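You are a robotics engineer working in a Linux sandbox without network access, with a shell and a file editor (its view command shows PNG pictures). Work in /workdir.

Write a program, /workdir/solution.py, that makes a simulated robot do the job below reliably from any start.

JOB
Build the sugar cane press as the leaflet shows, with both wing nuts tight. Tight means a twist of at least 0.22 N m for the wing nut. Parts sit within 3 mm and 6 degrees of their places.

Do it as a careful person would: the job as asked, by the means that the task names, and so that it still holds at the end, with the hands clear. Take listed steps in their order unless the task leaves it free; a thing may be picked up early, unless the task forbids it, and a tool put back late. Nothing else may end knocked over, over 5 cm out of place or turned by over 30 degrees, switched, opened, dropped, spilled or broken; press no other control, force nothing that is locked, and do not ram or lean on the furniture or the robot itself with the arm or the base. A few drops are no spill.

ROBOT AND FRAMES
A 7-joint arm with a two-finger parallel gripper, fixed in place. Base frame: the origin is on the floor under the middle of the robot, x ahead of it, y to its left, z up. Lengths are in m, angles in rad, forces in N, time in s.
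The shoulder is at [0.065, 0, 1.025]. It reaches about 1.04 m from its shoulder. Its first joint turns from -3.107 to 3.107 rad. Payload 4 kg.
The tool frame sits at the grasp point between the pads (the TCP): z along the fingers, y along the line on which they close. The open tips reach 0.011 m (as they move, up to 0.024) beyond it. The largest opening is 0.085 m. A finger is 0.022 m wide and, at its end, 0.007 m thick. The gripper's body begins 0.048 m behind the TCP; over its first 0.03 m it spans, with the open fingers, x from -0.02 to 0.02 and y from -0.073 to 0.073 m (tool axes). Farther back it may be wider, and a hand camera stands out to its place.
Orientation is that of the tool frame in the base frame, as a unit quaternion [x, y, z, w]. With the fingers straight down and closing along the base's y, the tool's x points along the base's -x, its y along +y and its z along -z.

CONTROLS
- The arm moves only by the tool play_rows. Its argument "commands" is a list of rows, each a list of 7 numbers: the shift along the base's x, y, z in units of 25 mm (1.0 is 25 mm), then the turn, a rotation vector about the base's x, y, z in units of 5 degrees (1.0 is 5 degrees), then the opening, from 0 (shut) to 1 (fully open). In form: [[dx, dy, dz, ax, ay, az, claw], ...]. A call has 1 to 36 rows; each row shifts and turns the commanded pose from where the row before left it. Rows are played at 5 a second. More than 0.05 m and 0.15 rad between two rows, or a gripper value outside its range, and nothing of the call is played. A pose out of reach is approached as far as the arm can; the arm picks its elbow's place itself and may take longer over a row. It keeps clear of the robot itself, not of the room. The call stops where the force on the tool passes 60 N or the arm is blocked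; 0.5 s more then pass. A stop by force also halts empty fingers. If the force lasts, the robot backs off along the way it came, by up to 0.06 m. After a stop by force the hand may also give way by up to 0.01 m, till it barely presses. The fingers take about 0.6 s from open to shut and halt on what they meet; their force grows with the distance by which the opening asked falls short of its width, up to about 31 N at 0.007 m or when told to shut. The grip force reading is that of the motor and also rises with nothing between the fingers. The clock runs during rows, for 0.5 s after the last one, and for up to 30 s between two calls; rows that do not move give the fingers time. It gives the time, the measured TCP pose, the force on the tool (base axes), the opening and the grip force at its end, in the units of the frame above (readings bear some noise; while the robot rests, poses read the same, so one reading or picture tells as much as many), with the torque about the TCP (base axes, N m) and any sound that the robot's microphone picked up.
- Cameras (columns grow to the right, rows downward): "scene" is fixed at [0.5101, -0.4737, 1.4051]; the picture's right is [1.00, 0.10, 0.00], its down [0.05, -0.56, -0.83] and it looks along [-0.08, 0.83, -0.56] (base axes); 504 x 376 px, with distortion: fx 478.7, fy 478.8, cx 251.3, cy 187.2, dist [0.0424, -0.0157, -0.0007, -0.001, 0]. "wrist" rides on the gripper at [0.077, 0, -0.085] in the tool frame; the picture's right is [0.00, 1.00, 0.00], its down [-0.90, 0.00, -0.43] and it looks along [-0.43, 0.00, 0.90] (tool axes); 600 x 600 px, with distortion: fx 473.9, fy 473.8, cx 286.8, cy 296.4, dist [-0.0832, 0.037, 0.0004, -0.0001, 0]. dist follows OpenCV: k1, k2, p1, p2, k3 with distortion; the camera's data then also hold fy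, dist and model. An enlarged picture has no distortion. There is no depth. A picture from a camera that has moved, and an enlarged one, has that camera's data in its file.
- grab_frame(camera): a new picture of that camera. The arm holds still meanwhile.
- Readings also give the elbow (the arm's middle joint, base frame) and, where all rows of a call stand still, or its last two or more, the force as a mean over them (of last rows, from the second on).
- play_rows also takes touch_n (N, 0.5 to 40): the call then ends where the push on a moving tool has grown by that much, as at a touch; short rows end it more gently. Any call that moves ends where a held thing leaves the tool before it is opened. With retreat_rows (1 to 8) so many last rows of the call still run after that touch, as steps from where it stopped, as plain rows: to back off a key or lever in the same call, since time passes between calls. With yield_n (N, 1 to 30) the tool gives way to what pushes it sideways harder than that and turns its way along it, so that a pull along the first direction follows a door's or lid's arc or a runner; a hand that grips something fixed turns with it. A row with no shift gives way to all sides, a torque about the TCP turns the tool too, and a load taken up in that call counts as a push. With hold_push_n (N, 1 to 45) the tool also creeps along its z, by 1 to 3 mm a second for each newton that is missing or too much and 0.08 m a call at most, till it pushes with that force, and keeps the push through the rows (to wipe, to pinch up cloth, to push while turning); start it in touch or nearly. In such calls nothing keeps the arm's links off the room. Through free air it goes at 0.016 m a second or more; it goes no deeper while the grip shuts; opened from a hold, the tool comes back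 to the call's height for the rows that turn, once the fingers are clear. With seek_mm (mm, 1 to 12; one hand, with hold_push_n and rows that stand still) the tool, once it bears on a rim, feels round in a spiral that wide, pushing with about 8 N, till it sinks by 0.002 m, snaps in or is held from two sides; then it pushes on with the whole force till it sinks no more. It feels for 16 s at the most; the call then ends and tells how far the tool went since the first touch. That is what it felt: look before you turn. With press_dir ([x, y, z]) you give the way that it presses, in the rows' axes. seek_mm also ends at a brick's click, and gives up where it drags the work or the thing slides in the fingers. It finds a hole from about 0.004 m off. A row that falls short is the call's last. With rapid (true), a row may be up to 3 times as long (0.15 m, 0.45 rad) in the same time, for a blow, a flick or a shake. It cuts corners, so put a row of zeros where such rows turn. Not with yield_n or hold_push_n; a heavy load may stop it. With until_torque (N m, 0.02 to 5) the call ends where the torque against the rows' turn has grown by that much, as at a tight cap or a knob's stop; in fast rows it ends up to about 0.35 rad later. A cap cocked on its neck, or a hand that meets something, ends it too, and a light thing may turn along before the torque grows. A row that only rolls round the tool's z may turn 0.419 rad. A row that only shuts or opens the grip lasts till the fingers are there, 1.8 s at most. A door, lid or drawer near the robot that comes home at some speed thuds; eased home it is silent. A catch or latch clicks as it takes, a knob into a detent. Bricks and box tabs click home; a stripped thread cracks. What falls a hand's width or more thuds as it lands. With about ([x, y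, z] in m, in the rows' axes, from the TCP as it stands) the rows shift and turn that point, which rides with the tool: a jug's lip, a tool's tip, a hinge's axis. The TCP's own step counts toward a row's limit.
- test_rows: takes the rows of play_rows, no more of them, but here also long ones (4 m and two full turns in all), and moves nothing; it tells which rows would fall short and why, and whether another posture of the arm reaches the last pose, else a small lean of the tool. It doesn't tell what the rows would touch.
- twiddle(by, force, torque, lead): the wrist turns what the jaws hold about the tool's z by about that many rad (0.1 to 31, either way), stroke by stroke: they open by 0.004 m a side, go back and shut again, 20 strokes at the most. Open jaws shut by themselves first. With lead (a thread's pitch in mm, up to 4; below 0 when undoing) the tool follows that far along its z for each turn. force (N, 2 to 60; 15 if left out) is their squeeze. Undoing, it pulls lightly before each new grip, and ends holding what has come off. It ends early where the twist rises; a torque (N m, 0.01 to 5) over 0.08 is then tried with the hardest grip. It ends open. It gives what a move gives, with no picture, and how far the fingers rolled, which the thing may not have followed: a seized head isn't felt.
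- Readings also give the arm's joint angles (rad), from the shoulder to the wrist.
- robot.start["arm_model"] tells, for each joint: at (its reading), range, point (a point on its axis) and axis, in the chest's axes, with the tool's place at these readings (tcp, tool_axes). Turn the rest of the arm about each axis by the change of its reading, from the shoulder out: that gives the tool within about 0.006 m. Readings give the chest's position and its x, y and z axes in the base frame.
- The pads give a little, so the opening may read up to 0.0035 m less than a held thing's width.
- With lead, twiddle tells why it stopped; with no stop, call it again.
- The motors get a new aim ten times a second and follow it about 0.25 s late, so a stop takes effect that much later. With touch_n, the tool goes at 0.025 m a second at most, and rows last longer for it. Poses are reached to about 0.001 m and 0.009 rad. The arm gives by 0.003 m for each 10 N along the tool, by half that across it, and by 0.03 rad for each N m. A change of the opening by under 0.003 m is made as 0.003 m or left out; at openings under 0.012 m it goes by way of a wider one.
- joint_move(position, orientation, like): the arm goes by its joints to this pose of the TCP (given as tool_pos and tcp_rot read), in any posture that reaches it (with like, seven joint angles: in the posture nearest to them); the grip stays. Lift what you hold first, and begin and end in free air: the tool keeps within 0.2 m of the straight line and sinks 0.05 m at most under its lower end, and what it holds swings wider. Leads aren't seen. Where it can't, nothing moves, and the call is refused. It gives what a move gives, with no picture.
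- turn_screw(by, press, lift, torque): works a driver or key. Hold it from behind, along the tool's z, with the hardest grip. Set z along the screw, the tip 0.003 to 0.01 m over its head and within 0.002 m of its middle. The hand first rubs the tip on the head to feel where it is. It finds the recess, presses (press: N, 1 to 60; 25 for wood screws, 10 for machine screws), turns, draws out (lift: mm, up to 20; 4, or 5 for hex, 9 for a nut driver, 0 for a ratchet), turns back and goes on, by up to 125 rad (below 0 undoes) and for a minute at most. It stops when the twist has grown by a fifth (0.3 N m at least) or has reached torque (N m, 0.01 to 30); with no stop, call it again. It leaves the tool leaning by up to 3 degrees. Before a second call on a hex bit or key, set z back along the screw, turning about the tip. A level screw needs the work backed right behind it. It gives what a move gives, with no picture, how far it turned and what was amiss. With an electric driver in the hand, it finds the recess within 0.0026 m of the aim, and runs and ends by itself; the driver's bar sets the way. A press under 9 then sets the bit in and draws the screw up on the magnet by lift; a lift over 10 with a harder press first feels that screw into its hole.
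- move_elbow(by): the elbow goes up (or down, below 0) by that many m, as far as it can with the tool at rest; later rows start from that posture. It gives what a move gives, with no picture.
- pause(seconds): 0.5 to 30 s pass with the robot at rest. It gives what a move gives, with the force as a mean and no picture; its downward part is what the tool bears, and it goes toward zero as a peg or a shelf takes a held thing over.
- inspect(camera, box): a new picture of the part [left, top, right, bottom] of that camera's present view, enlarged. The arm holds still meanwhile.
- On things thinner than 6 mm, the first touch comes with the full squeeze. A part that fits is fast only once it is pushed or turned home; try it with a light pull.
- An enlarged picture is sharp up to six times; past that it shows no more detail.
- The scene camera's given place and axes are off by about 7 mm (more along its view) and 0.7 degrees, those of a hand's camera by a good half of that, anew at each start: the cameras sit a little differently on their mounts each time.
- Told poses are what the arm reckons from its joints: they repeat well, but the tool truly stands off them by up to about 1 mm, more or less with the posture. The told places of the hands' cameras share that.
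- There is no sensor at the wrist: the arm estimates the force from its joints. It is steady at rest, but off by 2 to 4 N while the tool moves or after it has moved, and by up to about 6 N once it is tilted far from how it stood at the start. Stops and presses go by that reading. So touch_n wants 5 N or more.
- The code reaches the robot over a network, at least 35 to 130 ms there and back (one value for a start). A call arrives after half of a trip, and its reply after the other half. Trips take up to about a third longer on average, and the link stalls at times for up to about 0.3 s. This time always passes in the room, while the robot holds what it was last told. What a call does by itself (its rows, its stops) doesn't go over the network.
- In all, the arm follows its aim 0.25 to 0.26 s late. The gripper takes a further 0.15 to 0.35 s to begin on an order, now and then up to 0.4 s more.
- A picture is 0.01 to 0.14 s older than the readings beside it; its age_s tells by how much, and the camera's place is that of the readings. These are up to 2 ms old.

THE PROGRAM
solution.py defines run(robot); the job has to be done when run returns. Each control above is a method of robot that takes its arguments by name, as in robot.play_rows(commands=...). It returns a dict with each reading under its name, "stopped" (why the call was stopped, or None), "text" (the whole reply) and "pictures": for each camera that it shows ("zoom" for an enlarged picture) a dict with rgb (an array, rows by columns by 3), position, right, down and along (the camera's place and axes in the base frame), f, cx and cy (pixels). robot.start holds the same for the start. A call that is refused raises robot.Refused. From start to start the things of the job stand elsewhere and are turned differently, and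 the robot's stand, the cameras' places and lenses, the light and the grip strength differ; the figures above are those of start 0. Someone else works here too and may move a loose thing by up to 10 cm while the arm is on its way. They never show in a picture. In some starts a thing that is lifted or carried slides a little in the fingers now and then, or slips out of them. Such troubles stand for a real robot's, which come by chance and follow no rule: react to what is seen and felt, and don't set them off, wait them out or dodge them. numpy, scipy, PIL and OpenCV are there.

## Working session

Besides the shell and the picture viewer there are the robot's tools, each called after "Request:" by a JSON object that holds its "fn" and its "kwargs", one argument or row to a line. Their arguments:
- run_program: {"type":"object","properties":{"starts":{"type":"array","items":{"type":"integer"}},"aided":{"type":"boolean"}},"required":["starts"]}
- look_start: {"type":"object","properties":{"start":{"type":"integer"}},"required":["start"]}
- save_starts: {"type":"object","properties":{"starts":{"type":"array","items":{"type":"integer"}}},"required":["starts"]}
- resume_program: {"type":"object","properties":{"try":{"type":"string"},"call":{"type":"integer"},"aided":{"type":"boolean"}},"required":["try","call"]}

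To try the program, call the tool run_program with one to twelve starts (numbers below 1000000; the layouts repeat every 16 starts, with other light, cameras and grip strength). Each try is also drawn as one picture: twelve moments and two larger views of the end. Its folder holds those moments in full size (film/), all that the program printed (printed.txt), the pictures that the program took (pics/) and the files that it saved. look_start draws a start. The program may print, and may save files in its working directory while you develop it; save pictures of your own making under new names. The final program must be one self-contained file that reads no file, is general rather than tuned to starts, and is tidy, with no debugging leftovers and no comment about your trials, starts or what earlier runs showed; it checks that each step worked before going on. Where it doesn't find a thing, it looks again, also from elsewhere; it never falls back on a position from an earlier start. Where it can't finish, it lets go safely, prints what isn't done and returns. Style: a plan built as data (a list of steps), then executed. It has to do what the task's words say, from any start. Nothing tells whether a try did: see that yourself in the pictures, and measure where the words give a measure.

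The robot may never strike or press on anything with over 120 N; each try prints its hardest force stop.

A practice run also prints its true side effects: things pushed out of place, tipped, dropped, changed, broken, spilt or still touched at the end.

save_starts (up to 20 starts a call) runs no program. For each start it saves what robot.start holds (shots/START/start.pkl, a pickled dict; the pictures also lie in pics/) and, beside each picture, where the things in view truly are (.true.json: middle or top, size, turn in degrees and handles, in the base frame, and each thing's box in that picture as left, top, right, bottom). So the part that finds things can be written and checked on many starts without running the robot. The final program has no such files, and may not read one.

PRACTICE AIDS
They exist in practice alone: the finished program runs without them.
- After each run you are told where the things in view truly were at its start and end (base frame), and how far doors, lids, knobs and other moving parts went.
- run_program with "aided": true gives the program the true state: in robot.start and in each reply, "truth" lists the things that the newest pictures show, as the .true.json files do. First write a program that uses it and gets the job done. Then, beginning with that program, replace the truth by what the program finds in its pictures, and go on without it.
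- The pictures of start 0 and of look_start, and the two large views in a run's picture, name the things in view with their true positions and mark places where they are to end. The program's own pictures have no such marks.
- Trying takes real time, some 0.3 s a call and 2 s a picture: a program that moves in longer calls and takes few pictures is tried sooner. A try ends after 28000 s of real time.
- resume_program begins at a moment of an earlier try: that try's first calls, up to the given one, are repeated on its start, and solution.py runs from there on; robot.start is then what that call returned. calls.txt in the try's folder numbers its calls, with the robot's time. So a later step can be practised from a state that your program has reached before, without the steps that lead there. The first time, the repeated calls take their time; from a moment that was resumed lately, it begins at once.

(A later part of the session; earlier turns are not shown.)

Request:
{"fn": "run_program", "kwargs": {
  "starts": [85,86,87,90,91,93,94,95,96,97,98,99]
}}

```text
start 85: the program ran to its end; ended at 1512 s after 1512 calls; force stops 0; side effects: tebu roller0 on the floor; picture: runs/077_start85/film.png
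truly, at the start (base frame, m): red press base middle [0.585, 0.12, 0.817], turned -90.0 degrees; brass bush middle [0.494, 0.573, 0.753], turned -171.0 degrees; brass bush middle [0.594, 0.598, 0.75], turned -16.0 degrees; fluted roller middle [0.426, 0.464, 0.816], turned 54.0 degrees; iron gear middle [0.373, 0.036, 0.755], turned 17.0 degrees; brass bush middle [0.689, 0.528, 0.762], turned -116.0 degrees; brass bush middle [0.594, 0.462, 0.762], turned 71.0 degrees; fluted roller middle [0.54, 0.43, 0.773], turned 1.0 degrees; iron gear middle [0.427, -0.046, 0.758], turned -97.0 degrees; brass bush middle [0.709, 0.464, 0.762], turned -64.0 degrees; brass bush middle [0.669, 0.298, 0.762], turned 124.0 degrees; fluted roller middle [0.655, 0.376, 0.816], turned -109.0 degrees; iron gear middle [0.583, -0.171, 0.758], turned 169.0 degrees; red top plate middle [0.665, -0.15, 0.766], turned -90.0 degrees; turning bar middle [0.435, 0.12, 0.787], turned -90.0 degrees; wing nut middle [0.437, -0.249, 0.76], turned -80.0 degrees
truly, at the end (base frame, m): red press base middle [0.585, 0.12, 0.817], turned -90.0 degrees; brass bush middle [0.494, 0.573, 0.753], turned -171.0 degrees; brass bush middle [0.594, 0.598, 0.75], turned -16.0 degrees; fluted roller middle [0.064, 0.268, 0.021], turned 72.0 degrees; iron gear middle [0.372, 0.036, 0.755], turned 16.0 degrees; brass bush middle [0.689, 0.528, 0.762], turned -116.0 degrees; fluted roller middle [0.58, 0.151, 0.84], turned 12.0 degrees; iron gear middle [0.427, -0.046, 0.758], turned -97.0 degrees; brass bush middle [0.579, 0.089, 0.784], turned -64.0 degrees; fluted roller middle [0.611, 0.12, 0.84], turned -179.0 degrees; iron gear middle [0.583, -0.171, 0.758], turned 169.0 degrees; red top plate middle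 [0.665, -0.15, 0.766], turned -90.0 degrees; turning bar middle [0.435, 0.12, 0.787], turned -90.0 degrees; wing nut middle [0.437, -0.249, 0.76], turned -80.0 degrees; wing nut middle [0.536, -0.042, 0.76], turned -74.0 degrees
To fit the left roller: the roller is not in the fingers.
To fit the left roller: the roller is not in the fingers.
To fit the right roller: no roller is in sight.
To fit the right roller: no roller is in sight.
To fit the right roller: no roller is in sight.
To fit the right roller: the hand was stopped on its way.
To fit the right roller: the hand was stopped on its way.
To fit the right roller: the hand was stopped on its way.
To fit the right roller: the hand was stopped on its way.
To fit the right roller: the hand was stopped on its way.
Not done: fit the right roller; fit the top plate; fit the upper back bush; fit the upper left bush; fit the upper right bush; put on the left wing nut; put on the right wing nut; tighten the left wing nut; tighten the right wing nut; fit the back gear; fit the left gear; fit the right gear; fit the turning bar.

start 86: the program ran to its end; ended at 1175 s after 931 calls; force stops 0; side effects: none; picture: runs/077_start86/film.png
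truly, at the start (base frame, m): red press base middle [0.486, -0.034, 0.817], turned -89.0 degrees; brass bush middle [0.285, 0.183, 0.762], turned -143.0 degrees; brass bush middle [0.294, 0.237, 0.762], turned 82.0 degrees; fluted roller middle [0.485, 0.255, 0.816], turned 171.0 degrees; iron gear middle [0.377, -0.225, 0.758], turned -142.0 degrees; brass bush middle [0.398, 0.346, 0.762], turned 57.0 degrees; brass bush middle [0.488, 0.353, 0.762], turned -4.0 degrees; fluted roller middle [0.567, 0.389, 0.816], turned -23.0 degrees; iron gear middle [0.277, -0.257, 0.756], turned -135.0 degrees; brass bush middle [0.542, 0.3, 0.762], turned 156.0 degrees; brass bush middle [0.613, 0.246, 0.762], turned -46.0 degrees; fluted roller middle [0.562, 0.151, 0.816], turned 128.0 degrees; iron gear middle [0.43, -0.406, 0.758], turned -104.0 degrees; red top plate middle [0.568, -0.303, 0.766], turned -89.0 degrees; turning bar middle [0.336, -0.036, 0.787], turned -89.0 degrees; wing nut middle [0.597, -0.045, 0.76], turned -144.0 degrees
truly, at the end (base frame, m): red press base middle [0.486, -0.034, 0.817], turned -89.0 degrees; fluted roller middle [0.48, -0.003, 0.84], turned 101.0 degrees; iron gear middle [0.513, -0.034, 0.882], turned -90.0 degrees; fluted roller middle [0.481, -0.066, 0.84], turned -79.0 degrees; iron gear middle [0.482, -0.066, 0.882], turned 101.0 degrees; fluted roller middle [0.512, -0.034, 0.84], turned 91.0 degrees; iron gear middle [0.48, -0.002, 0.882], turned -78.0 degrees; red top plate middle [0.496, -0.034, 0.862], turned -90.0 degrees; turning bar middle [0.513, -0.034, 0.923], turned -89.0 degrees; wing nut middle [0.495, 0.058, 0.879], turned 58.0 degrees; wing nut middle [0.497, -0.126, 0.879], turned 55.0 degrees;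 green work board middle [0.451, -0.034, 0.756], turned -89.0 degrees; bar rest middle [0.34, -0.035, 0.762], turned -89.0 degrees; cane press leaflet middle [0.774, 0.219, 0.873], turned -94.0 degrees
The press is built.

start 87: the program ran to its end; ended at 1415 s after 1069 calls; force stops 0; side effects: none; picture: runs/077_start87/film.png
truly, at the start (base frame, m): red press base middle [0.535, 0.12, 0.817], turned -90.0 degrees; brass bush middle [0.553, 0.524, 0.762], turned 120.0 degrees; brass bush middle [0.364, 0.459, 0.762], turned -37.0 degrees; fluted roller middle [0.412, 0.376, 0.816], turned 139.0 degrees; iron gear middle [0.655, 0.165, 0.758], turned 167.0 degrees; brass bush middle [0.495, 0.456, 0.762], turned -122.0 degrees; brass bush middle [0.32, 0.387, 0.753], turned -105.0 degrees; fluted roller middle [0.458, 0.26, 0.773], turned -55.0 degrees; iron gear middle [0.503, -0.277, 0.758], turned -156.0 degrees; brass bush middle [0.617, 0.332, 0.762], turned -50.0 degrees; brass bush middle [0.641, 0.397, 0.762], turned 64.0 degrees; fluted roller middle [0.65, 0.474, 0.816], turned 30.0 degrees; iron gear middle [0.418, -0.221, 0.758], turned 119.0 degrees; red top plate middle [0.615, -0.15, 0.766], turned -90.0 degrees; turning bar middle [0.385, 0.12, 0.787], turned -90.0 degrees; wing nut middle [0.322, 0.089, 0.75], turned 23.0 degrees
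truly, at the end (base frame, m): red press base middle [0.535, 0.12, 0.817], turned -90.0 degrees; iron gear middle [0.561, 0.12, 0.882], turned 180.0 degrees; fluted roller middle [0.53, 0.09, 0.84], turned 12.0 degrees; iron gear middle [0.53, 0.09, 0.882], turned -79.0 degrees; fluted roller middle [0.529, 0.152, 0.84], turned 12.0 degrees; iron gear middle [0.529, 0.152, 0.882], turned 101.0 degrees; red top plate middle [0.544, 0.12, 0.862], turned -90.0 degrees; turning bar middle [0.561, 0.121, 0.923], turned -88.0 degrees; wing nut middle [0.545, 0.212, 0.879], turned -125.0 degrees; wing nut middle [0.545, 0.028, 0.879], turned 59.0 degrees; green work board middle [0.5, 0.12, 0.756], turned -90.0 degrees; bar rest middle [0.389, 0.12, 0.762], turned -90.0 degrees; cane press leaflet middle [0.827, 0.388, 0.873], turned -87.0 degrees
To fit the lower left bush: the bush is not in the fingers.
To fit the lower left bush: the bush is not in the fingers.
To fit the turning bar: the bar is not in the fingers.
The press is built.

start 90: the program ran to its end; ended at 1443 s after 1160 calls; force stops 0; side effects: none; picture: runs/077_start90/film.png
truly, at the start (base frame, m): red press base middle [0.585, 0.12, 0.817], turned -90.0 degrees; brass bush middle [0.382, 0.501, 0.762], turned -80.0 degrees; brass bush middle [0.662, 0.567, 0.753], turned 51.0 degrees; fluted roller middle [0.415, 0.439, 0.816], turned 60.0 degrees; iron gear middle [0.538, -0.079, 0.758], turned 48.0 degrees; brass bush middle [0.548, 0.482, 0.762], turned 101.0 degrees; brass bush middle [0.504, 0.546, 0.762], turned 173.0 degrees; fluted roller middle [0.433, 0.366, 0.816], turned -52.0 degrees; iron gear middle [0.376, -0.043, 0.757], turned 77.0 degrees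; brass bush middle [0.627, 0.453, 0.762], turned -177.0 degrees; brass bush middle [0.664, 0.382, 0.762], turned -16.0 degrees; fluted roller middle [0.694, 0.487, 0.816], turned -117.0 degrees; iron gear middle [0.563, -0.317, 0.755], turned -43.0 degrees; red top plate middle [0.665, -0.15, 0.766], turned -90.0 degrees; turning bar middle [0.435, 0.12, 0.787], turned -90.0 degrees; wing nut middle [0.563, -0.161, 0.76], turned -152.0 degrees
truly, at the end (base frame, m): red press base middle [0.585, 0.12, 0.817], turned -90.0 degrees; fluted roller middle [0.579, 0.151, 0.84], turned 11.0 degrees; iron gear middle [0.61, 0.122, 0.882], turned 1.0 degrees; iron gear middle [0.58, 0.089, 0.882], turned -78.0 degrees; fluted roller middle [0.58, 0.089, 0.84], turned -169.0 degrees; iron gear middle [0.579, 0.151, 0.882], turned 12.0 degrees; red top plate middle [0.595, 0.12, 0.862], turned -90.0 degrees; turning bar middle [0.61, 0.122, 0.923], turned -91.0 degrees; wing nut middle [0.595, 0.212, 0.879], turned 57.0 degrees; wing nut middle [0.595, 0.028, 0.879], turned -119.0 degrees; green work board middle [0.55, 0.12, 0.756], turned -90.0 degrees; bar rest middle [0.439, 0.12, 0.762], turned -90.0 degrees; cane press leaflet middle [0.874, 0.363, 0.873], turned -81.0 degrees
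To fit the back gear: the gear is not in the fingers.
To fit the left gear: the gear is not in the fingers.
The press is built.

start 91: the program ran to its end; ended at 1435 s after 1238 calls; force stops 0; side effects: none; picture: runs/077_start91/film.png
truly, at the start (base frame, m): red press base middle [0.4, 0.361, 0.817], turned -44.0 degrees; brass bush middle [0.149, 0.696, 0.762], turned -171.0 degrees; brass bush middle [0.192, 0.534, 0.762], turned 78.0 degrees; fluted roller middle [0.068, 0.413, 0.816], turned -107.0 degrees; iron gear middle [0.606, 0.14, 0.758], turned -158.0 degrees; brass bush middle [0.136, 0.439, 0.762], turned 120.0 degrees; brass bush middle [0.143, 0.625, 0.762], turned 118.0 degrees; fluted roller middle [-0.111, 0.592, 0.761], turned 46.0 degrees; iron gear middle [0.51, 0.113, 0.758], turned -24.0 degrees; brass bush middle [0.29, 0.586, 0.762], turned 51.0 degrees; brass bush middle [0.23, 0.684, 0.762], turned 77.0 degrees; fluted roller middle [0.382, 0.549, 0.773], turned -71.0 degrees; iron gear middle [0.681, 0.02, 0.754], turned 72.0 degrees; red top plate middle [0.649, 0.23, 0.766], turned -44.0 degrees; turning bar middle [0.295, 0.254, 0.787], turned -44.0 degrees; wing nut middle [0.56, -0.017, 0.76], turned 96.0 degrees
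truly, at the end (base frame, m): red press base middle [0.4, 0.361, 0.817], turned -44.0 degrees; iron gear middle [0.373, 0.38, 0.882], turned 147.0 degrees; fluted roller middle [0.419, 0.336, 0.84], turned -32.0 degrees; iron gear middle [0.419, 0.38, 0.882], turned -44.0 degrees; fluted roller middle [0.374, 0.379, 0.84], turned 58.0 degrees; iron gear middle [0.42, 0.336, 0.882], turned 147.0 degrees; red top plate middle [0.407, 0.369, 0.862], turned -44.0 degrees; turning bar middle [0.419, 0.381, 0.923], turned -44.0 degrees; wing nut middle [0.472, 0.304, 0.879], turned 103.0 degrees; wing nut middle [0.341, 0.433, 0.879], turned 104.0 degrees; green work board middle [0.375, 0.336, 0.756], turned -44.0 degrees; bar rest middle [0.297, 0.256, 0.762], turned -44.0 degrees; cane press leaflet middle [0.464, 0.736, 0.873], turned -51.0 degrees
To fit the right gear: the gear is not in the fingers.
The press is built.

start 93: the program ran to its end; ended at 1213 s after 940 calls; force stops 0; side effects: none; picture: runs/077_start93/film.png
truly, at the start (base frame, m): red press base middle [0.553, 0.074, 0.817], turned -4.0 degrees; brass bush middle [0.632, 0.19, 0.762], turned 61.0 degrees; brass bush middle [0.337, 0.169, 0.762], turned -108.0 degrees; fluted roller middle [0.489, 0.343, 0.816], turned 70.0 degrees; iron gear middle [0.454, -0.16, 0.758], turned -169.0 degrees; brass bush middle [0.615, 0.463, 0.753], turned 161.0 degrees; brass bush middle [0.363, 0.415, 0.762], turned -74.0 degrees; fluted roller middle [0.515, 0.281, 0.816], turned 92.0 degrees; iron gear middle [0.407, -0.365, 0.758], turned -58.0 degrees; brass bush middle [0.63, 0.384, 0.762], turned 31.0 degrees; brass bush middle [0.612, 0.247, 0.762], turned 7.0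 degrees; fluted roller middle [0.56, 0.22, 0.818], turned -90.0 degrees; iron gear middle [0.404, -0.234, 0.758], turned -25.0 degrees; red top plate middle [0.615, -0.25, 0.766], turned -90.0 degrees; turning bar middle [0.385, 0.02, 0.787], turned -90.0 degrees; wing nut middle [0.678, -0.095, 0.75], turned -39.0 degrees
truly, at the end (base frame, m): red press base middle [0.553, 0.074, 0.817], turned -4.0 degrees; fluted roller middle [0.583, 0.066, 0.84], turned 7.0 degrees; iron gear middle [0.554, 0.1, 0.882], turned -94.0 degrees; fluted roller middle [0.521, 0.071, 0.84], turned 97.0 degrees; iron gear middle [0.521, 0.071, 0.882], turned 7.0 degrees; fluted roller middle [0.555, 0.1, 0.84], turned -94.0 degrees; iron gear middle [0.584, 0.066, 0.882], turned -83.0 degrees; red top plate middle [0.554, 0.084, 0.862], turned -4.0 degrees; turning bar middle [0.555, 0.1, 0.923], turned -4.0 degrees; wing nut middle [0.462, 0.091, 0.879], turned -38.0 degrees; wing nut middle [0.646, 0.077, 0.879], turned 144.0 degrees; green work board middle [0.5, 0.02, 0.756], turned -90.0 degrees; bar rest middle [0.389, 0.02, 0.762], turned -90.0 degrees; cane press leaflet middle [0.84, 0.262, 0.873], turned -98.0 degrees
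To fit the left gear: the gear is not in the fingers.
The press is built.

start 94: the program ran to its end; ended at 628 s after 728 calls; force stops 0; side effects: none; picture: runs/077_start94/film.png
truly, at the start (base frame, m): red press base middle [0.485, -0.08, 0.817], turned -90.0 degrees; brass bush middle [0.335, 0.257, 0.762], turned 176.0 degrees; brass bush middle [0.592, 0.025, 0.762], turned 108.0 degrees; fluted roller middle [0.293, 0.108, 0.816], turned -160.0 degrees; iron gear middle [0.474, -0.297, 0.758], turned -90.0 degrees; brass bush middle [0.426, 0.4, 0.75], turned -137.0 degrees; brass bush middle [0.29, 0.201, 0.762], turned 125.0 degrees; fluted roller middle [0.423, 0.292, 0.816], turned -168.0 degrees; iron gear middle [0.432, -0.36, 0.758], turned 87.0 degrees; brass bush middle [0.556, 0.197, 0.762], turned 99.0 degrees; brass bush middle [0.51, 0.275, 0.762], turned -90.0 degrees; fluted roller middle [0.606, 0.112, 0.816], turned 136.0 degrees; iron gear middle [0.329, -0.291, 0.758], turned 7.0 degrees; red top plate middle [0.565, -0.35, 0.766], turned -90.0 degrees; turning bar middle [0.335, -0.08, 0.787], turned -90.0 degrees; wing nut middle [0.32, -0.364, 0.76], turned -50.0 degrees
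truly, at the end (base frame, m): red press base middle [0.485, -0.08, 0.817], turned -90.0 degrees; brass bush middle [0.339, 0.258, 0.762], turned 175.0 degrees; brass bush middle [0.592, 0.025, 0.762], turned 108.0 degrees; fluted roller middle [0.293, 0.108, 0.816], turned -160.0 degrees; iron gear middle [0.474, -0.297, 0.758], turned -90.0 degrees; brass bush middle [0.426, 0.4, 0.75], turned -137.0 degrees; brass bush middle [0.299, 0.202, 0.762], turned 122.0 degrees; fluted roller middle [0.423, 0.292, 0.816], turned -168.0 degrees; iron gear middle [0.432, -0.36, 0.758], turned 87.0 degrees; brass bush middle [0.556, 0.197, 0.762], turned 99.0 degrees; brass bush middle [0.51, 0.275, 0.762], turned -90.0 degrees; fluted roller middle [0.606, 0.112, 0.816], turned 136.0 degrees; iron gear middle [0.329, -0.291, 0.758], turned 7.0 degrees; red top plate middle [0.565, -0.35, 0.766], turned -90.0 degrees; turning bar middle [0.335, -0.08, 0.787], turned -90.0 degrees; wing nut middle [0.322, -0.367, 0.76], turned -50.0 degrees
To fit the lower back bush: the bush is not in the fingers.
To fit the lower back bush: the bush is not in the fingers.
To fit the lower back bush: the bush is not in the fingers.
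To fit the lower back bush: the bush is not in the fingers.
To fit the lower back bush: the bush is not in the fingers.
To fit the lower back bush: the bush is not in the fingers.
To fit the lower back bush: the bush is not in the fingers.
To fit the lower back bush: the bush is not in the fingers.
Not done: fit the lower back bush; fit the lower left bush; fit the lower right bush; fit the back roller; fit the left roller; fit the right roller; fit the top plate; fit the upper back bush; fit the upper left bush; fit the upper right bush; put on the left wing nut; put on the right wing nut; tighten the left wing nut; tighten the right wing nut; fit the back gear; fit the left gear; fit the right gear; fit the turning bar.

start 95: the program ran to its end; ended at 1218 s after 989 calls; force stops 0; side effects: none; picture: runs/077_start95/film.png
truly, at the start (base frame, m): red press base middle [0.366, 0.39, 0.817], turned -45.0 degrees; brass bush middle [0.153, 0.602, 0.762], turned -134.0 degrees; brass bush middle [0.002, 0.499, 0.762], turned -8.0 degrees; fluted roller middle [0.077, 0.529, 0.773], turned 42.0 degrees; iron gear middle [0.424, 0.499, 0.758], turned -50.0 degrees; brass bush middle [0.15, 0.301, 0.753], turned 11.0 degrees; brass bush middle [0.12, 0.716, 0.762], turned -168.0 degrees; fluted roller middle [0.052, 0.617, 0.816], turned -19.0 degrees; iron gear middle [0.504, 0.423, 0.758], turned -60.0 degrees; brass bush middle [0.208, 0.68, 0.762], turned 11.0 degrees; brass bush middle [0.134, 0.66, 0.762], turned -45.0 degrees; fluted roller middle [0.279, 0.64, 0.816], turned 103.0 degrees; iron gear middle [0.521, 0.13, 0.758], turned -101.0 degrees; red top plate middle [0.612, 0.254, 0.766], turned -45.0 degrees; turning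 bar middle [0.211, 0.458, 0.787], turned 42.0 degrees; wing nut middle [0.682, 0.082, 0.751], turned -103.0 degrees
truly, at the end (base frame, m): red press base middle [0.365, 0.39, 0.817], turned -45.0 degrees; fluted roller middle [0.384, 0.364, 0.84], turned -34.0 degrees; iron gear middle [0.384, 0.408, 0.882], turned -45.0 degrees; fluted roller middle [0.34, 0.409, 0.84], turned -34.0 degrees; iron gear middle [0.339, 0.409, 0.882], turned -125.0 degrees; iron gear middle [0.385, 0.364, 0.882], turned 56.0 degrees; red top plate middle [0.373, 0.398, 0.862], turned -46.0 degrees; turning bar middle [0.384, 0.407, 0.923], turned -45.0 degrees; wing nut middle [0.308, 0.463, 0.879], turned -80.0 degrees; wing nut middle [0.437, 0.331, 0.879], turned 104.0 degrees; green work board middle [0.34, 0.365, 0.756], turned -45.0 degrees; bar rest middle [0.261, 0.287, 0.762], turned -45.0 degrees; cane press leaflet middle [0.412, 0.753, 0.873], turned -53.0 degrees
To fit the upper right bush: what looked like a bush is none.
The press is built.

start 96: the program ran to its end; ended at 1637 s after 1432 calls; force stops 0; side effects: none; picture: runs/077_start96/film.png
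truly, at the start (base frame, m): red press base middle [0.524, 0.402, 0.817], turned 48.0 degrees; brass bush middle [0.332, 0.282, 0.762], turned 78.0 degrees; brass bush middle [0.189, 0.421, 0.762], turned -93.0 degrees; fluted roller middle [0.42, 0.485, 0.816], turned -53.0 degrees; iron gear middle [0.622, 0.11, 0.758], turned -36.0 degrees; brass bush middle [0.133, 0.46, 0.753], turned -37.0 degrees; brass bush middle [0.348, 0.458, 0.762], turned 68.0 degrees; fluted roller middle [0.144, 0.701, 0.816], turned 113.0 degrees; iron gear middle [0.479, 0.148, 0.758], turned -176.0 degrees; brass bush middle [0.344, 0.689, 0.762], turned -135.0 degrees; brass bush middle [0.325, 0.639, 0.762], turned -142.0 degrees; fluted roller middle [0.254, 0.697, 0.816], turned -87.0 degrees; iron gear middle [0.557, 0.222, 0.758], turned 59.0 degrees; red top plate middle [0.718, 0.293, 0.766], turned -45.0 degrees; turning bar middle [0.364, 0.322, 0.787], turned -45.0 degrees; wing nut middle [0.535, 0.097, 0.76], turned 89.0 degrees
truly, at the end (base frame, m): red press base middle [0.524, 0.402, 0.817], turned 48.0 degrees; iron gear middle [0.55, 0.421, 0.882], turned -31.0 degrees; fluted roller middle [0.549, 0.421, 0.84], turned 59.0 degrees; iron gear middle [0.508, 0.376, 0.882], turned -119.0 degrees; fluted roller middle [0.508, 0.376, 0.84], turned -120.0 degrees; iron gear middle [0.504, 0.419, 0.882], turned 140.0 degrees; red top plate middle [0.517, 0.408, 0.862], turned 48.0 degrees; turning bar middle [0.504, 0.418, 0.923], turned 48.0 degrees; wing nut middle [0.455, 0.34, 0.879], turned -163.0 degrees; wing nut middle [0.577, 0.477, 0.879], turned -165.0 degrees; green work board middle [0.445, 0.403, 0.756], turned -45.0 degrees; bar rest middle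 [0.367, 0.324, 0.762], turned -45.0 degrees
To fit the right roller: the roller is not in the fingers.
To fit the right roller: the roller is not in the fingers.
To put on the left wing nut: the nut is not in the fingers.
To put on the right wing nut: the nut is not in the fingers.
To put on the right wing nut: the nut is not in the fingers.
The press is built.

start 97: the program ran to its end; ended at 1402 s after 1038 calls; force stops 0; side effects: none; picture: runs/077_start97/film.png
truly, at the start (base frame, m): red press base middle [0.435, 0.463, 0.817], turned -45.0 degrees; brass bush middle [0.38, 0.638, 0.762], turned 31.0 degrees; brass bush middle [0.025, 0.569, 0.753], turned 81.0 degrees; fluted roller middle [0.168, 0.486, 0.816], turned 37.0 degrees; iron gear middle [0.484, 0.261, 0.758], turned -67.0 degrees; brass bush middle [0.054, 0.666, 0.762], turned -4.0 degrees; brass bush middle [0.185, 0.665, 0.762], turned 50.0 degrees; fluted roller middle [0.301, 0.458, 0.773], turned -132.0 degrees; iron gear middle [0.559, 0.529, 0.758], turned -22.0 degrees; brass bush middle [0.26, 0.776, 0.762], turned -76.0 degrees; brass bush middle [0.262, 0.673, 0.762], turned 160.0 degrees; fluted roller middle [0.203, 0.732, 0.816], turned 173.0 degrees; iron gear middle [0.657, 0.244, 0.758], turned 56.0 degrees; red top plate middle [0.682, 0.329, 0.766], turned -45.0 degrees; turning bar middle [0.329, 0.357, 0.787], turned -45.0 degrees; wing nut middle [0.605, 0.081, 0.76], turned -92.0 degrees
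truly, at the end (base frame, m): red press base middle [0.435, 0.463, 0.817], turned -45.0 degrees; iron gear middle [0.409, 0.481, 0.882], turned -123.0 degrees; fluted roller middle [0.452, 0.437, 0.84], turned -34.0 degrees; iron gear middle [0.453, 0.481, 0.882], turned -45.0 degrees; fluted roller middle [0.409, 0.481, 0.84], turned 146.0 degrees; iron gear middle [0.452, 0.436, 0.882], turned -124.0 degrees; red top plate middle [0.442, 0.47, 0.862], turned -45.0 degrees; turning bar middle [0.453, 0.481, 0.923], turned -43.0 degrees; wing nut middle [0.507, 0.405, 0.879], turned 101.0 degrees; wing nut middle [0.377, 0.535, 0.879], turned 98.0 degrees; green work board middle [0.41, 0.438, 0.756], turned -45.0 degrees; bar rest middle [0.332, 0.36, 0.762], turned -45.0 degrees; cane press leaflet middle [0.438, 0.858, 0.873], turned -48.0 degrees
To fit the right gear: the gear is not where it was seen.
To fit the turning bar: the bar is not seen in its place.
To fit the turning bar: the bar is not where it was seen.
To fit the turning bar: the bar is not where it was seen.
The press is built.

start 98: the program ran to its end; ended at 1085 s after 835 calls; force stops 0; side effects: none; picture: runs/077_start98/film.png
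truly, at the start (base frame, m): red press base middle [0.446, 0.387, 0.817], turned -46.0 degrees; brass bush middle [0.086, 0.506, 0.762], turned -18.0 degrees; brass bush middle [0.072, 0.562, 0.762], turned 129.0 degrees; fluted roller middle [0.159, 0.545, 0.816], turned 13.0 degrees; iron gear middle [0.34, 0.195, 0.757], turned 35.0 degrees; brass bush middle [0.133, 0.647, 0.762], turned 134.0 degrees; brass bush middle [0.428, 0.559, 0.762], turned 63.0 degrees; fluted roller middle [0.109, 0.427, 0.804], turned 97.0 degrees; iron gear middle [0.501, 0.06, 0.758], turned -151.0 degrees; brass bush middle [0.393, 0.615, 0.762], turned 96.0 degrees; brass bush middle [0.23, 0.697, 0.762], turned -92.0 degrees; fluted roller middle [0.336, 0.655, 0.816], turned 25.0 degrees; iron gear middle [0.597, 0.013, 0.758], turned -32.0 degrees; red top plate middle [0.691, 0.248, 0.766], turned -46.0 degrees; turning bar middle [0.338, 0.282, 0.787], turned -46.0 degrees; wing nut middle [0.506, 0.201, 0.76], turned 131.0 degrees
truly, at the end (base frame, m): red press base middle [0.446, 0.387, 0.817], turned -46.0 degrees; fluted roller middle [0.464, 0.361, 0.84], turned -35.0 degrees; iron gear middle [0.465, 0.361, 0.882], turned -125.0 degrees; fluted roller middle [0.421, 0.406, 0.84], turned 53.0 degrees; iron gear middle [0.466, 0.405, 0.882], turned -135.0 degrees; iron gear middle [0.421, 0.406, 0.882], turned -35.0 degrees; red top plate middle [0.454, 0.394, 0.862], turned -46.0 degrees; turning bar middle [0.466, 0.406, 0.923], turned -46.0 degrees; wing nut middle [0.389, 0.46, 0.879], turned 96.0 degrees; wing nut middle [0.517, 0.328, 0.879], turned 98.0 degrees; green work board middle [0.421, 0.363, 0.756], turned -46.0 degrees; bar rest middle [0.341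, 0.285, 0.762], turned -46.0 degrees; cane press leaflet middle [0.492, 0.782, 0.873], turned -44.0 degrees
The press is built.

start 99: the program ran to its end; ended at 1446 s after 1619 calls; force stops 0; side effects: none; picture: runs/077_start99/film.png
truly, at the start (base frame, m): red press base middle [0.4, 0.357, 0.817], turned -45.0 degrees; brass bush middle [-0.002, 0.525, 0.762], turned -54.0 degrees; brass bush middle [0.077, 0.588, 0.762], turned -28.0 degrees; fluted roller middle [0.171, 0.569, 0.816], turned -12.0 degrees; iron gear middle [0.664, 0.025, 0.758], turned -129.0 degrees; brass bush middle [0.104, 0.644, 0.762], turned 134.0 degrees; brass bush middle [0.103, 0.534, 0.762], turned 117.0 degrees; fluted roller middle [0.422, 0.515, 0.816], turned 125.0 degrees; iron gear middle [0.416, 0.072, 0.758], turned 167.0 degrees; brass bush middle [0.25, 0.559, 0.762], turned -49.0 degrees; brass bush middle [0.201, 0.655, 0.762], turned -148.0 degrees; fluted roller middle [0.327, 0.556, 0.816], turned -155.0 degrees; iron gear middle [0.538, 0.054, 0.758], turned 68.0 degrees; red top plate middle [0.647, 0.223, 0.766], turned -45.0 degrees; turning bar middle [0.293, 0.251, 0.787], turned -45.0 degrees; wing nut middle [0.567, 0.374, 0.76], turned 37.0 degrees
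truly, at the end (base frame, m): red press base middle [0.4, 0.358, 0.817], turned -45.0 degrees; fluted roller middle [0.419, 0.332, 0.84], turned -33.0 degrees; iron gear middle [0.374, 0.375, 0.882], turned -125.0 degrees; iron gear middle [0.418, 0.376, 0.882], turned 137.0 degrees; fluted roller middle [0.374, 0.376, 0.84], turned 147.0 degrees; iron gear middle [0.419, 0.332, 0.882], turned 147.0 degrees; red top plate middle [0.408, 0.365, 0.862], turned -45.0 degrees; turning bar middle [0.418, 0.376, 0.923], turned -45.0 degrees; wing nut middle [0.342, 0.43, 0.879], turned 96.0 degrees; wing nut middle [0.472, 0.3, 0.879], turned 98.0 degrees; green work board middle [0.375, 0.333, 0.756], turned -45.0 degrees; bar rest middle [0.296, 0.254, 0.762], turned -45.0 degrees
To put on the right wing nut: the nut is not where it was seen.
The press is built.
```

```bash
cd /workdir; awk '/== fit the lower back/{f=1} f' runs/077_start94/log.txt | cut -c1-190 | head -48
```

```text
[152s c165] == fit the lower back bush
[156s c167]    track_base base 0.54 shift [-1.2 -0.8  0. ] turn [-0.  -0.   0.2]
[156s c167]    REFIND base [-4.6 -3.2  0. ] yaw 0.2 lean [ 0. -0.]
[163s c177]   study bush score 0.39 moved 5.6 tilt 0 [-103.4  143.9    3.1] yaw 90.1 lean [-0.4  0.1]
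[163s c177]   plan w30.0 play 6.0 lean 0 up None 1.6s
[165s c179]    reach_round bush 0.56 shift [ 2.6  1.1 -0. ] turn [ 1.  -0.8 -0. ]
[168s c181]    guarded8 free left [ 0.3 -0.7 -0.4] F [ 0.  -0.9  1.3]
[170s c182]    trouble: the bush is not in the fingers
[170s c182]    LOST gap 0.0 for 30.0
To fit the lower back bush: the bush is not in the fingers.
[170s c182] !! recover
[176s c187]    track_base base 0.57 shift [-0.8 -0.2  0. ] turn [-0.  0.  0.]
[176s c187]    REFIND base [2.7 3.6 0. ] yaw 0.2 lean [-0. -0.]
[176s c188]    in place: None
[179s c190]    watch_base base 0.37 shift [-1.5  0.6 -0. ] turn [0.  0.  0.2]
[179s c193]   scan +bush[-102, 142, 10]t1m0.69
[186s c214]   scan -bush[-275, 114, 10]t2m0.59 -roller[-191, 159, 69]t1m0.40 -bush[-335, -107, 10]t1m0.70 -bush[-280, -154, 10]t1m0.73 +bush[-282, -162, 10]t1m0.70 +bush[-337, -115, 10]t1m0.
[186s c215]    trouble: the robot refused to joint_move (it found no way there; nothing moved)
[194s c217]    trouble: the robot refused to joint_move (it found no way there; nothing moved)
[195s c219]    trouble: the robot refused to joint_move (it found no way there; nothing moved)
[195s c220]    track_base base 0.65 shift [-0.1 -0.  -0. ] turn [0. 0. 0.]
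[195s c220]    REFIND base [ 1.  -3.4 -0. ] yaw -0.3 lean [-0.  0.]
[195s c227]   scan -bush[-271, 104, 10]t2m0.64 -roller[-186, 152, 64]t2m0.27 -nut[-111, 242, 8]t123m0.25 +bush[-276, 114, 10]t2m0.59
[211s c239]    track_base base 0.59 shift [0.4 1.7 0. ] turn [0. 0. 0.]
[211s c239]    REFIND base [1.  3.2 0. ] yaw -0.2 lean [-0. -0.]
[211s c249]   scan -bush[-337, -115, 10]t1m0.67 +bush[-345, -105, 10]t0m0.66 +roller[-187, 165, 64]t4m0.28
[222s c275]   scan -bush[-351, 61, 10]t1m0.69 +bush[-355, 68, 10]t1m0.70 +nut[-16, -37, 14]t85m0.30 +nut[-82, -40, 16]t90m0.26
[233s c279]   study roller score 0.43 moved 6.1 tilt 1 [-190.7  161.1    0.1] yaw -134.2 lean [ 0.2 -0.5]
[233s c279] survey {'bush': 6, 'roller': 3, 'plate': 1, 'gear': 3, 'nut': 4, 'bar': 1}
[242s c291]   study bush score 0.36 moved 7.2 tilt 1 [-276.1  107.9    3.8] yaw 90.1 lean [-0.9  1.1]
[242s c291]   plan w30.0 play 6.0 lean 1 up None 1.0s
[245s c293]    reach_round bush 0.56 shift [ 2.9  0.6 -0. ] turn [ 1.  -1.1 -0. ]
[248s c295]    guarded8 free left [ 0.1 -0.3 -0.1] F [-0.1 -0.5  1.5]
[249s c296]    trouble: the bush is not in the fingers
[249s c296]    LOST gap 0.0 for 30.0
To fit the lower back bush: the bush is not in the fingers.
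[249s c296] !! recover
[255s c302]    in place: None
[261s c312]   scan +bush[-274, 108, 11]t7m0.49 +nut[-156, 212, 6]t119m0.30
[267s c330]   scan -bush[-345, -105, 10]t0m0.66 -roller[-191, 161, 64]t1m0.40 -bush[-355, 68, 10]t1m0.70 -nut[-82, -40, 16]t90m0.26 -nut[-156, 212, 6]t119m0.30 +bush[-337, -115, 10]t1m0.66 +
[267s c331]    trouble: the robot refused to joint_move (it found no way there; nothing moved)
[276s c334]    trouble: the robot refused to joint_move (it found no way there; nothing moved)
[276s c335]    track_base base 0.66 shift [-0.1 -0.  -0. ] turn [0. 0. 0.]
[276s c335]    REFIND base [-1.  -3.1 -0. ] yaw 0.2 lean [0. 0.]
[276s c341]   scan -nut[-16, -37, 14]t85m0.30 -roller[-185, 152, 64]t2m0.27 -nut[-111, 242, 8]t123m0.26 +roller[-188, 162, 64]t2m0.32
[276s c342]    trouble: the robot refused to joint_move (it found no way there; nothing moved)
[294s c354]    track_base base 0.62 shift [-0. -0.  0.] turn [ 0. -0. -0.]
[294s c354]    REFIND base [-4.2 -3.   0. ] yaw 0.1 lean [ 0. -0.]
```

```bash
cd /workdir && awk '/== fit the left roller/{f=1} f' runs/077_start85/log.txt | grep -vE "guarded|track_base" | cut -c1-190 | head -50
```

```text
[232s c213] == fit the left roller
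[241s c223]   study roller score 0.52 moved 1.6 tilt 0 [-343.7 -123.1    0. ] yaw 148.9 lean [0.2 0.1]
[241s c223]   plan w9.6 play 6.0 lean 0 up None 0.6s
[243s c225]    reach_round roller 0.58 shift [-0.3  0.4  0. ] turn [ 0.1  0.1 -3.1]
[249s c230]    call play_rows stop: stopped in row 2: the held thing left the tool; the commanded pose is now the measured one F [-0.5  0.3 -0.8] gap 0.0 q3 -0.15 
[249s c230]    trouble: the roller is not in the fingers
[249s c230]    LOST gap 0.0 for 9.6
To fit the left roller: the roller is not in the fingers.
[249s c230] !! recover
[250s c231]    call play_rows stop:  F [-0.5  0.3 -0.9] gap 16.0 q3 -0.15 ['heard: thud']
[255s c236]    in place: None
[262s c242]   scan -nut[-318, -162, 20]t121m0.29
[265s c246]   scan -nut[-121, -94, 19]t126m0.30
[379s c366]   scan +nut[-38, 387, 7]t129m0.22
[386s c379]   scan -nut[-38, 387, 7]t129m0.22
[386s c379]    trouble: the nut is not where it was seen
[399s c388] survey {'bush': 3, 'roller': 1, 'bar': 1, 'gear': 3, 'nut': 2, 'plate': 1}
[413s c408]   study roller score 0.51 moved 1.4 tilt 89 [-245.1   -9.3   20.1] yaw -66.8 lean [  0.2 -88.9]
[413s c408]   plan w41.0 play 6.0 lean 37 up 0 1.6s
[418s c410]    reach_round roller 0.43 shift [ 0.1 -1.1  0. ] turn [-1.3  2.4  0.3]
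[428s c419]    load 0.38/0.38 gap 41.3 shift [0.3 0.  0.2] turn [ 0.  -1.4  0.7]
[434s c422]    load 0.37/0.37 gap 41.3 shift [0.2 0.1 0.1] turn [-0.1  0.2 -0.4]
[442s c428]   put [-270.  -53.    0.] yaw -30.1 lean [0. 0.]
[452s c437]   study roller score 0.50 moved 0.2 tilt 0 [-270.   -52.8    0. ] yaw -23.7 lean [-0.  0.]
[452s c437]   plan w9.6 play 6.0 lean 0 up None 0.4s
[456s c439]    reach_round roller 0.56 shift [-0.1 -0.4  0. ] turn [ 0.2 -0.  -1.9]
[461s c443]    trouble: the roller is not in the fingers
[461s c443]    LOST gap 0.0 for 9.6
To fit the left roller: the roller is not in the fingers.
[461s c443] !! recover
[464s c445]    SHORT [-1.  -0.9 -5.8] [ 0.8  0.8  0.2  1.2 -0.2  1.2  0.5]
[467s c449]    in place: None
[470s c453]   scan +roller[-272, -51, 64]t9m0.30
[493s c472]   study roller score 0.53 moved 3.2 tilt 0 [-270.4  -53.2    0. ] yaw 159.9 lean [0.1 0.2]
[566s c530]   scan +nut[-54, 353, 5]t91m0.24 +nut[-52, 375, -4]t92m0.25
[576s c548]   scan -nut[-54, 353, 5]t91m0.24 -nut[-52, 375, -4]t92m0.25
[576s c548]    trouble: the nut is not where it was seen
[583s c550]    trouble: the nut is not where it was seen
[594s c567]   scan +nut[744, 361, 1]t63m0.29
[605s c572]    call pause stop:  F [-3.9  1.5  0.4] gap 85.1 q3 0.04 
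[605s c577]   scan -nut[744, 361, 1]t63m0.29
[605s c577]    trouble: the nut is not where it was seen
[620s c591] survey {'bush': 3, 'bar': 1, 'gear': 3, 'nut': 2, 'plate': 1, 'roller': 1}
[629s c606]   study roller score 0.53 moved 0.8 tilt 0 [-269.6  -53.     0. ] yaw 159.6 lean [0.2 0.2]
[629s c606]   plan w9.6 play 6.0 lean 0 up None 1.4s
[632s c608]    reach_round roller 0.55 shift [-0.1  0.1 -0. ] turn [ 0.1  0.3 -2.2]
[638s c614]    load 0.32/0.36 gap 9.6 shift [ 0.1 -0.2 -0.2] turn [ 0.2 -0.2 -0.1]
[642s c617]    load 0.35/0.36 gap 9.6 shift [ 0.1  0.1 -0.2] turn [-0.2 -0.1 -0.1]
[644s c620]    load 0.34/0.33 gap 9.6 shift [ 0.1 -0.  -0.1] turn [ 0.  -0.1 -0.1]
[654s c628]    placed roller 0.55 fill 0.95 shown 1.00
```

```bash
cd /workdir && head -24 runs/077_start94/log.txt | cut -c1-250; for s in 62 78 46; do grep -h "bearings" runs/*_start$s/log.txt | cut -c1-200; done; grep -h bearings runs/07[017]*/log.txt | sed 's/.*cam//; s/front.*//' | head -40
```

```text
[0s c0] == find the press
[8s c5]   scan +plate[-149, 2, 86]t60m0.34
[13s c8]   scan -plate[-149, 2, 86]t60m0.34 +plate[261, 89, 27]t1m0.69
[37s c22] bearings base [494.9 -78.1 763.8] yaw -91.5 lean [0. 0.] cam [0.  3.6 6. ] [ 0.1 -1.7 14.4] front 0.201 leaflet ['[-258.6  249.7  -12. ] yaw 7.3 lean [-0. -0.]']
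[37s c22] == find the parts
[43s c40]   scan +bush[-282, -162, 10]t1m0.71 +bush[-99, 135, 10]t1m0.59 +bush[-337, -116, 11]t7m0.64 +bush[-271, 105, 10]t1m0.63 +bush[-351, 61, 10]t1m0.69 +bush[-479, -20, -1]t176m0.38 +roller[-370, -26, 64]t1m0.49 +roller[-185, 153, 64]t2m0.27 +nu
[43s c41]    trouble: the robot refused to joint_move (it found no way there; nothing moved)
[52s c43]    trouble: the robot refused to joint_move (it found no way there; nothing moved)
[53s c45]    trouble: the robot refused to joint_move (it found no way there; nothing moved)
[53s c46]    track_base base 0.65 shift [-0.2 -0.  -0. ] turn [0. 0. 0.]
[53s c46]    REFIND base [ 1.5 -3.1 -0. ] yaw -0.3 lean [-0.  0.]
[53s c55]   scan -bush[-271, 105, 10]t1m0.63 -roller[-185, 153, 64]t2m0.27 -nut[-111, 242, 8]t123m0.25 +plate[275, 108, 11]t1m0.70 +bush[-275, 114, 10]t2m0.59 +gear[208, -127, 6]t1m0.63 +roller[-188, 162, 64]t2m0.32
[60s c68]   scan -gear[208, -127, 6]t1m0.63 +gear[207, -117, 6]t1m0.61 +gear[217, 28, 6]t1m0.54 +gear[279, -15, 6]t1m0.52 +nut[280, -128, 8]t90m0.61 +nut[392, 39, 8]t91m0.53
[80s c80]   study bush score 0.38 moved 1.8 tilt 179 [-477.3  -20.3    7.9] yaw -150.2 lean [-154.8   89.6]
[84s c82]    track_base base 0.56 shift [-1.5 -1.5  0. ] turn [-0. -0.  0.]
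[84s c82]    REFIND base [-2.4 -2.6  0. ] yaw 0.2 lean [ 0. -0.]
[84s c108]   scan +nut[-261, 249, 7]t90m0.26 +nut[-125, -159, 8]t91m0.24
[98s c112]   study roller score 0.41 moved 6.6 tilt 1 [-190.5  158.8    4.8] yaw 130.3 lean [ 0.3 -0.9]
[112s c126]   scan -nut[-261, 249, 7]t90m0.26
[112s c126]    trouble: the nut is not where it was seen
[119s c137]   scan -nut[-125, -159, 8]t91m0.24 +roller[-186, -153, 64]t1m0.32
[119s c137]    trouble: the nut is not where it was seen
[134s c142]    track_base base 0.59 shift [0.6 1.8 0. ] turn [ 0.   0.  -0.1]
[134s c142]    REFIND base [3.4 5.6 0. ] yaw -0.3 lean [-0.  0.]
[40s c26] bearings base [494.8 -80.5 756.8] yaw -90.1 lean [0. 0.] cam [-0.4 -0.9 -5.2] [ 1.1 -0.8 -0.4] front 0.201 leaflet ['[-262.2  235.9  -12. ] yaw 6.6 lean [0. 0.]']
 [2.8 2.5 3.2] [-0.2 -1.4 -1.5] 
 [-1.9 -2.9  4.7] [ 3.2 -0.5 -0.3] 
 [-0.9 -1.8 -1.6] [2.9 1.9 0.6] 
 [-1.4 -0.7 -1.9] [0.9 0.3 1. ] 
 [ 0.3 -2.7  1.6] [-0.1 -1.6 -3.2] 
 [-1.3 -0.1 -4.9] [ 1.4  1.9 -0.1] 
 [ 0.1 -1.7 -2. ] [-4.5 -1.1 -0.2] 
 [ 5.1 -0.   3.1] [ 1.1 -1.9  0.4] 
 [-0.1 -3.6 -5. ] [-2.2  1.9 -0.9] 
 [ 1.8  2.8 -1.5] [ 1.2  2.9 -3.7] 
 [-3.1  2.6 -0. ] [-1.7  1.4  1.9] 
 [ 4.4 -3.   1.5] [3.2 0.9 2.4] 
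 [ 1.8 -0.5  3.6] [ 4.3  0.9 -5.3] 
 [-4.  -1.8  4.8] [ 3.5  1.4 -0.6] 
 [-0.4 -0.9 -5.2] [ 1.1 -0.8 -0.4] 
 [-1.2  2.4 -4.5] [-0.5 -4.7 -1.4] 
 [-0.6 -0.9 -3.4] [-1.   1.5  3.8] 
 [-2.4  4.8  4.7] [3.7 0.5 0.5] 
 [ 3.5 -0.7  2.5] [-4.3 -5.2  0.5] 
 [ 3.3 -1.8  6.6] [-6.   1.5  0.2] 
 [-1.8  1.4  8.3] [-0.3  0.1 -2.5] 
 [-0.   2.8 -7.8] [-1.6 -2.3  0.6] 
 [-0.2  4.1 -1.9] [-0.5  3.5 -0.2] 
 [ 0.2 -3.8  2.5] [ 1.5  2.6 -2. ] 
 [ 0.6  0.  -1.7] [-0.6  0.8  0.1] 
 [-3.9  0.5  0.3] [-1.2 -3.8 -3.1] 
 [0.6 2.7 6.8] [-4.8 -0.8  1.3] 
 [2.5 1.6 0.9] [ 1.8 -6.8  4.6] 
 [ 1.8 -2.9  2.9] [7.1 2.  2.2] 
 [ 1.9 -3.4  1.2] [-4.   5.7 -1.2] 
 [0.  3.6 6. ] [ 0.1 -1.7 14.4] 
 [ 1.9 -4.   9.8] [-0.8  0.2  0.5] 
 [-1.1  4.8  6.7] [-2.6 -1.4 -2.8] 
 [-1.   2.7  4.3] [-2.6 -2.3  1.4] 
 [-1.4 -0.7  2.8] [ 0.9  2.2 -1. ] 
 [ 5.   0.3 -3.5] [-0.6  2.4 -2.9] grep: runs/*_start62/log.txt: No such file or directory
grep: runs/*_start46/log.txt: No such file or directory
```

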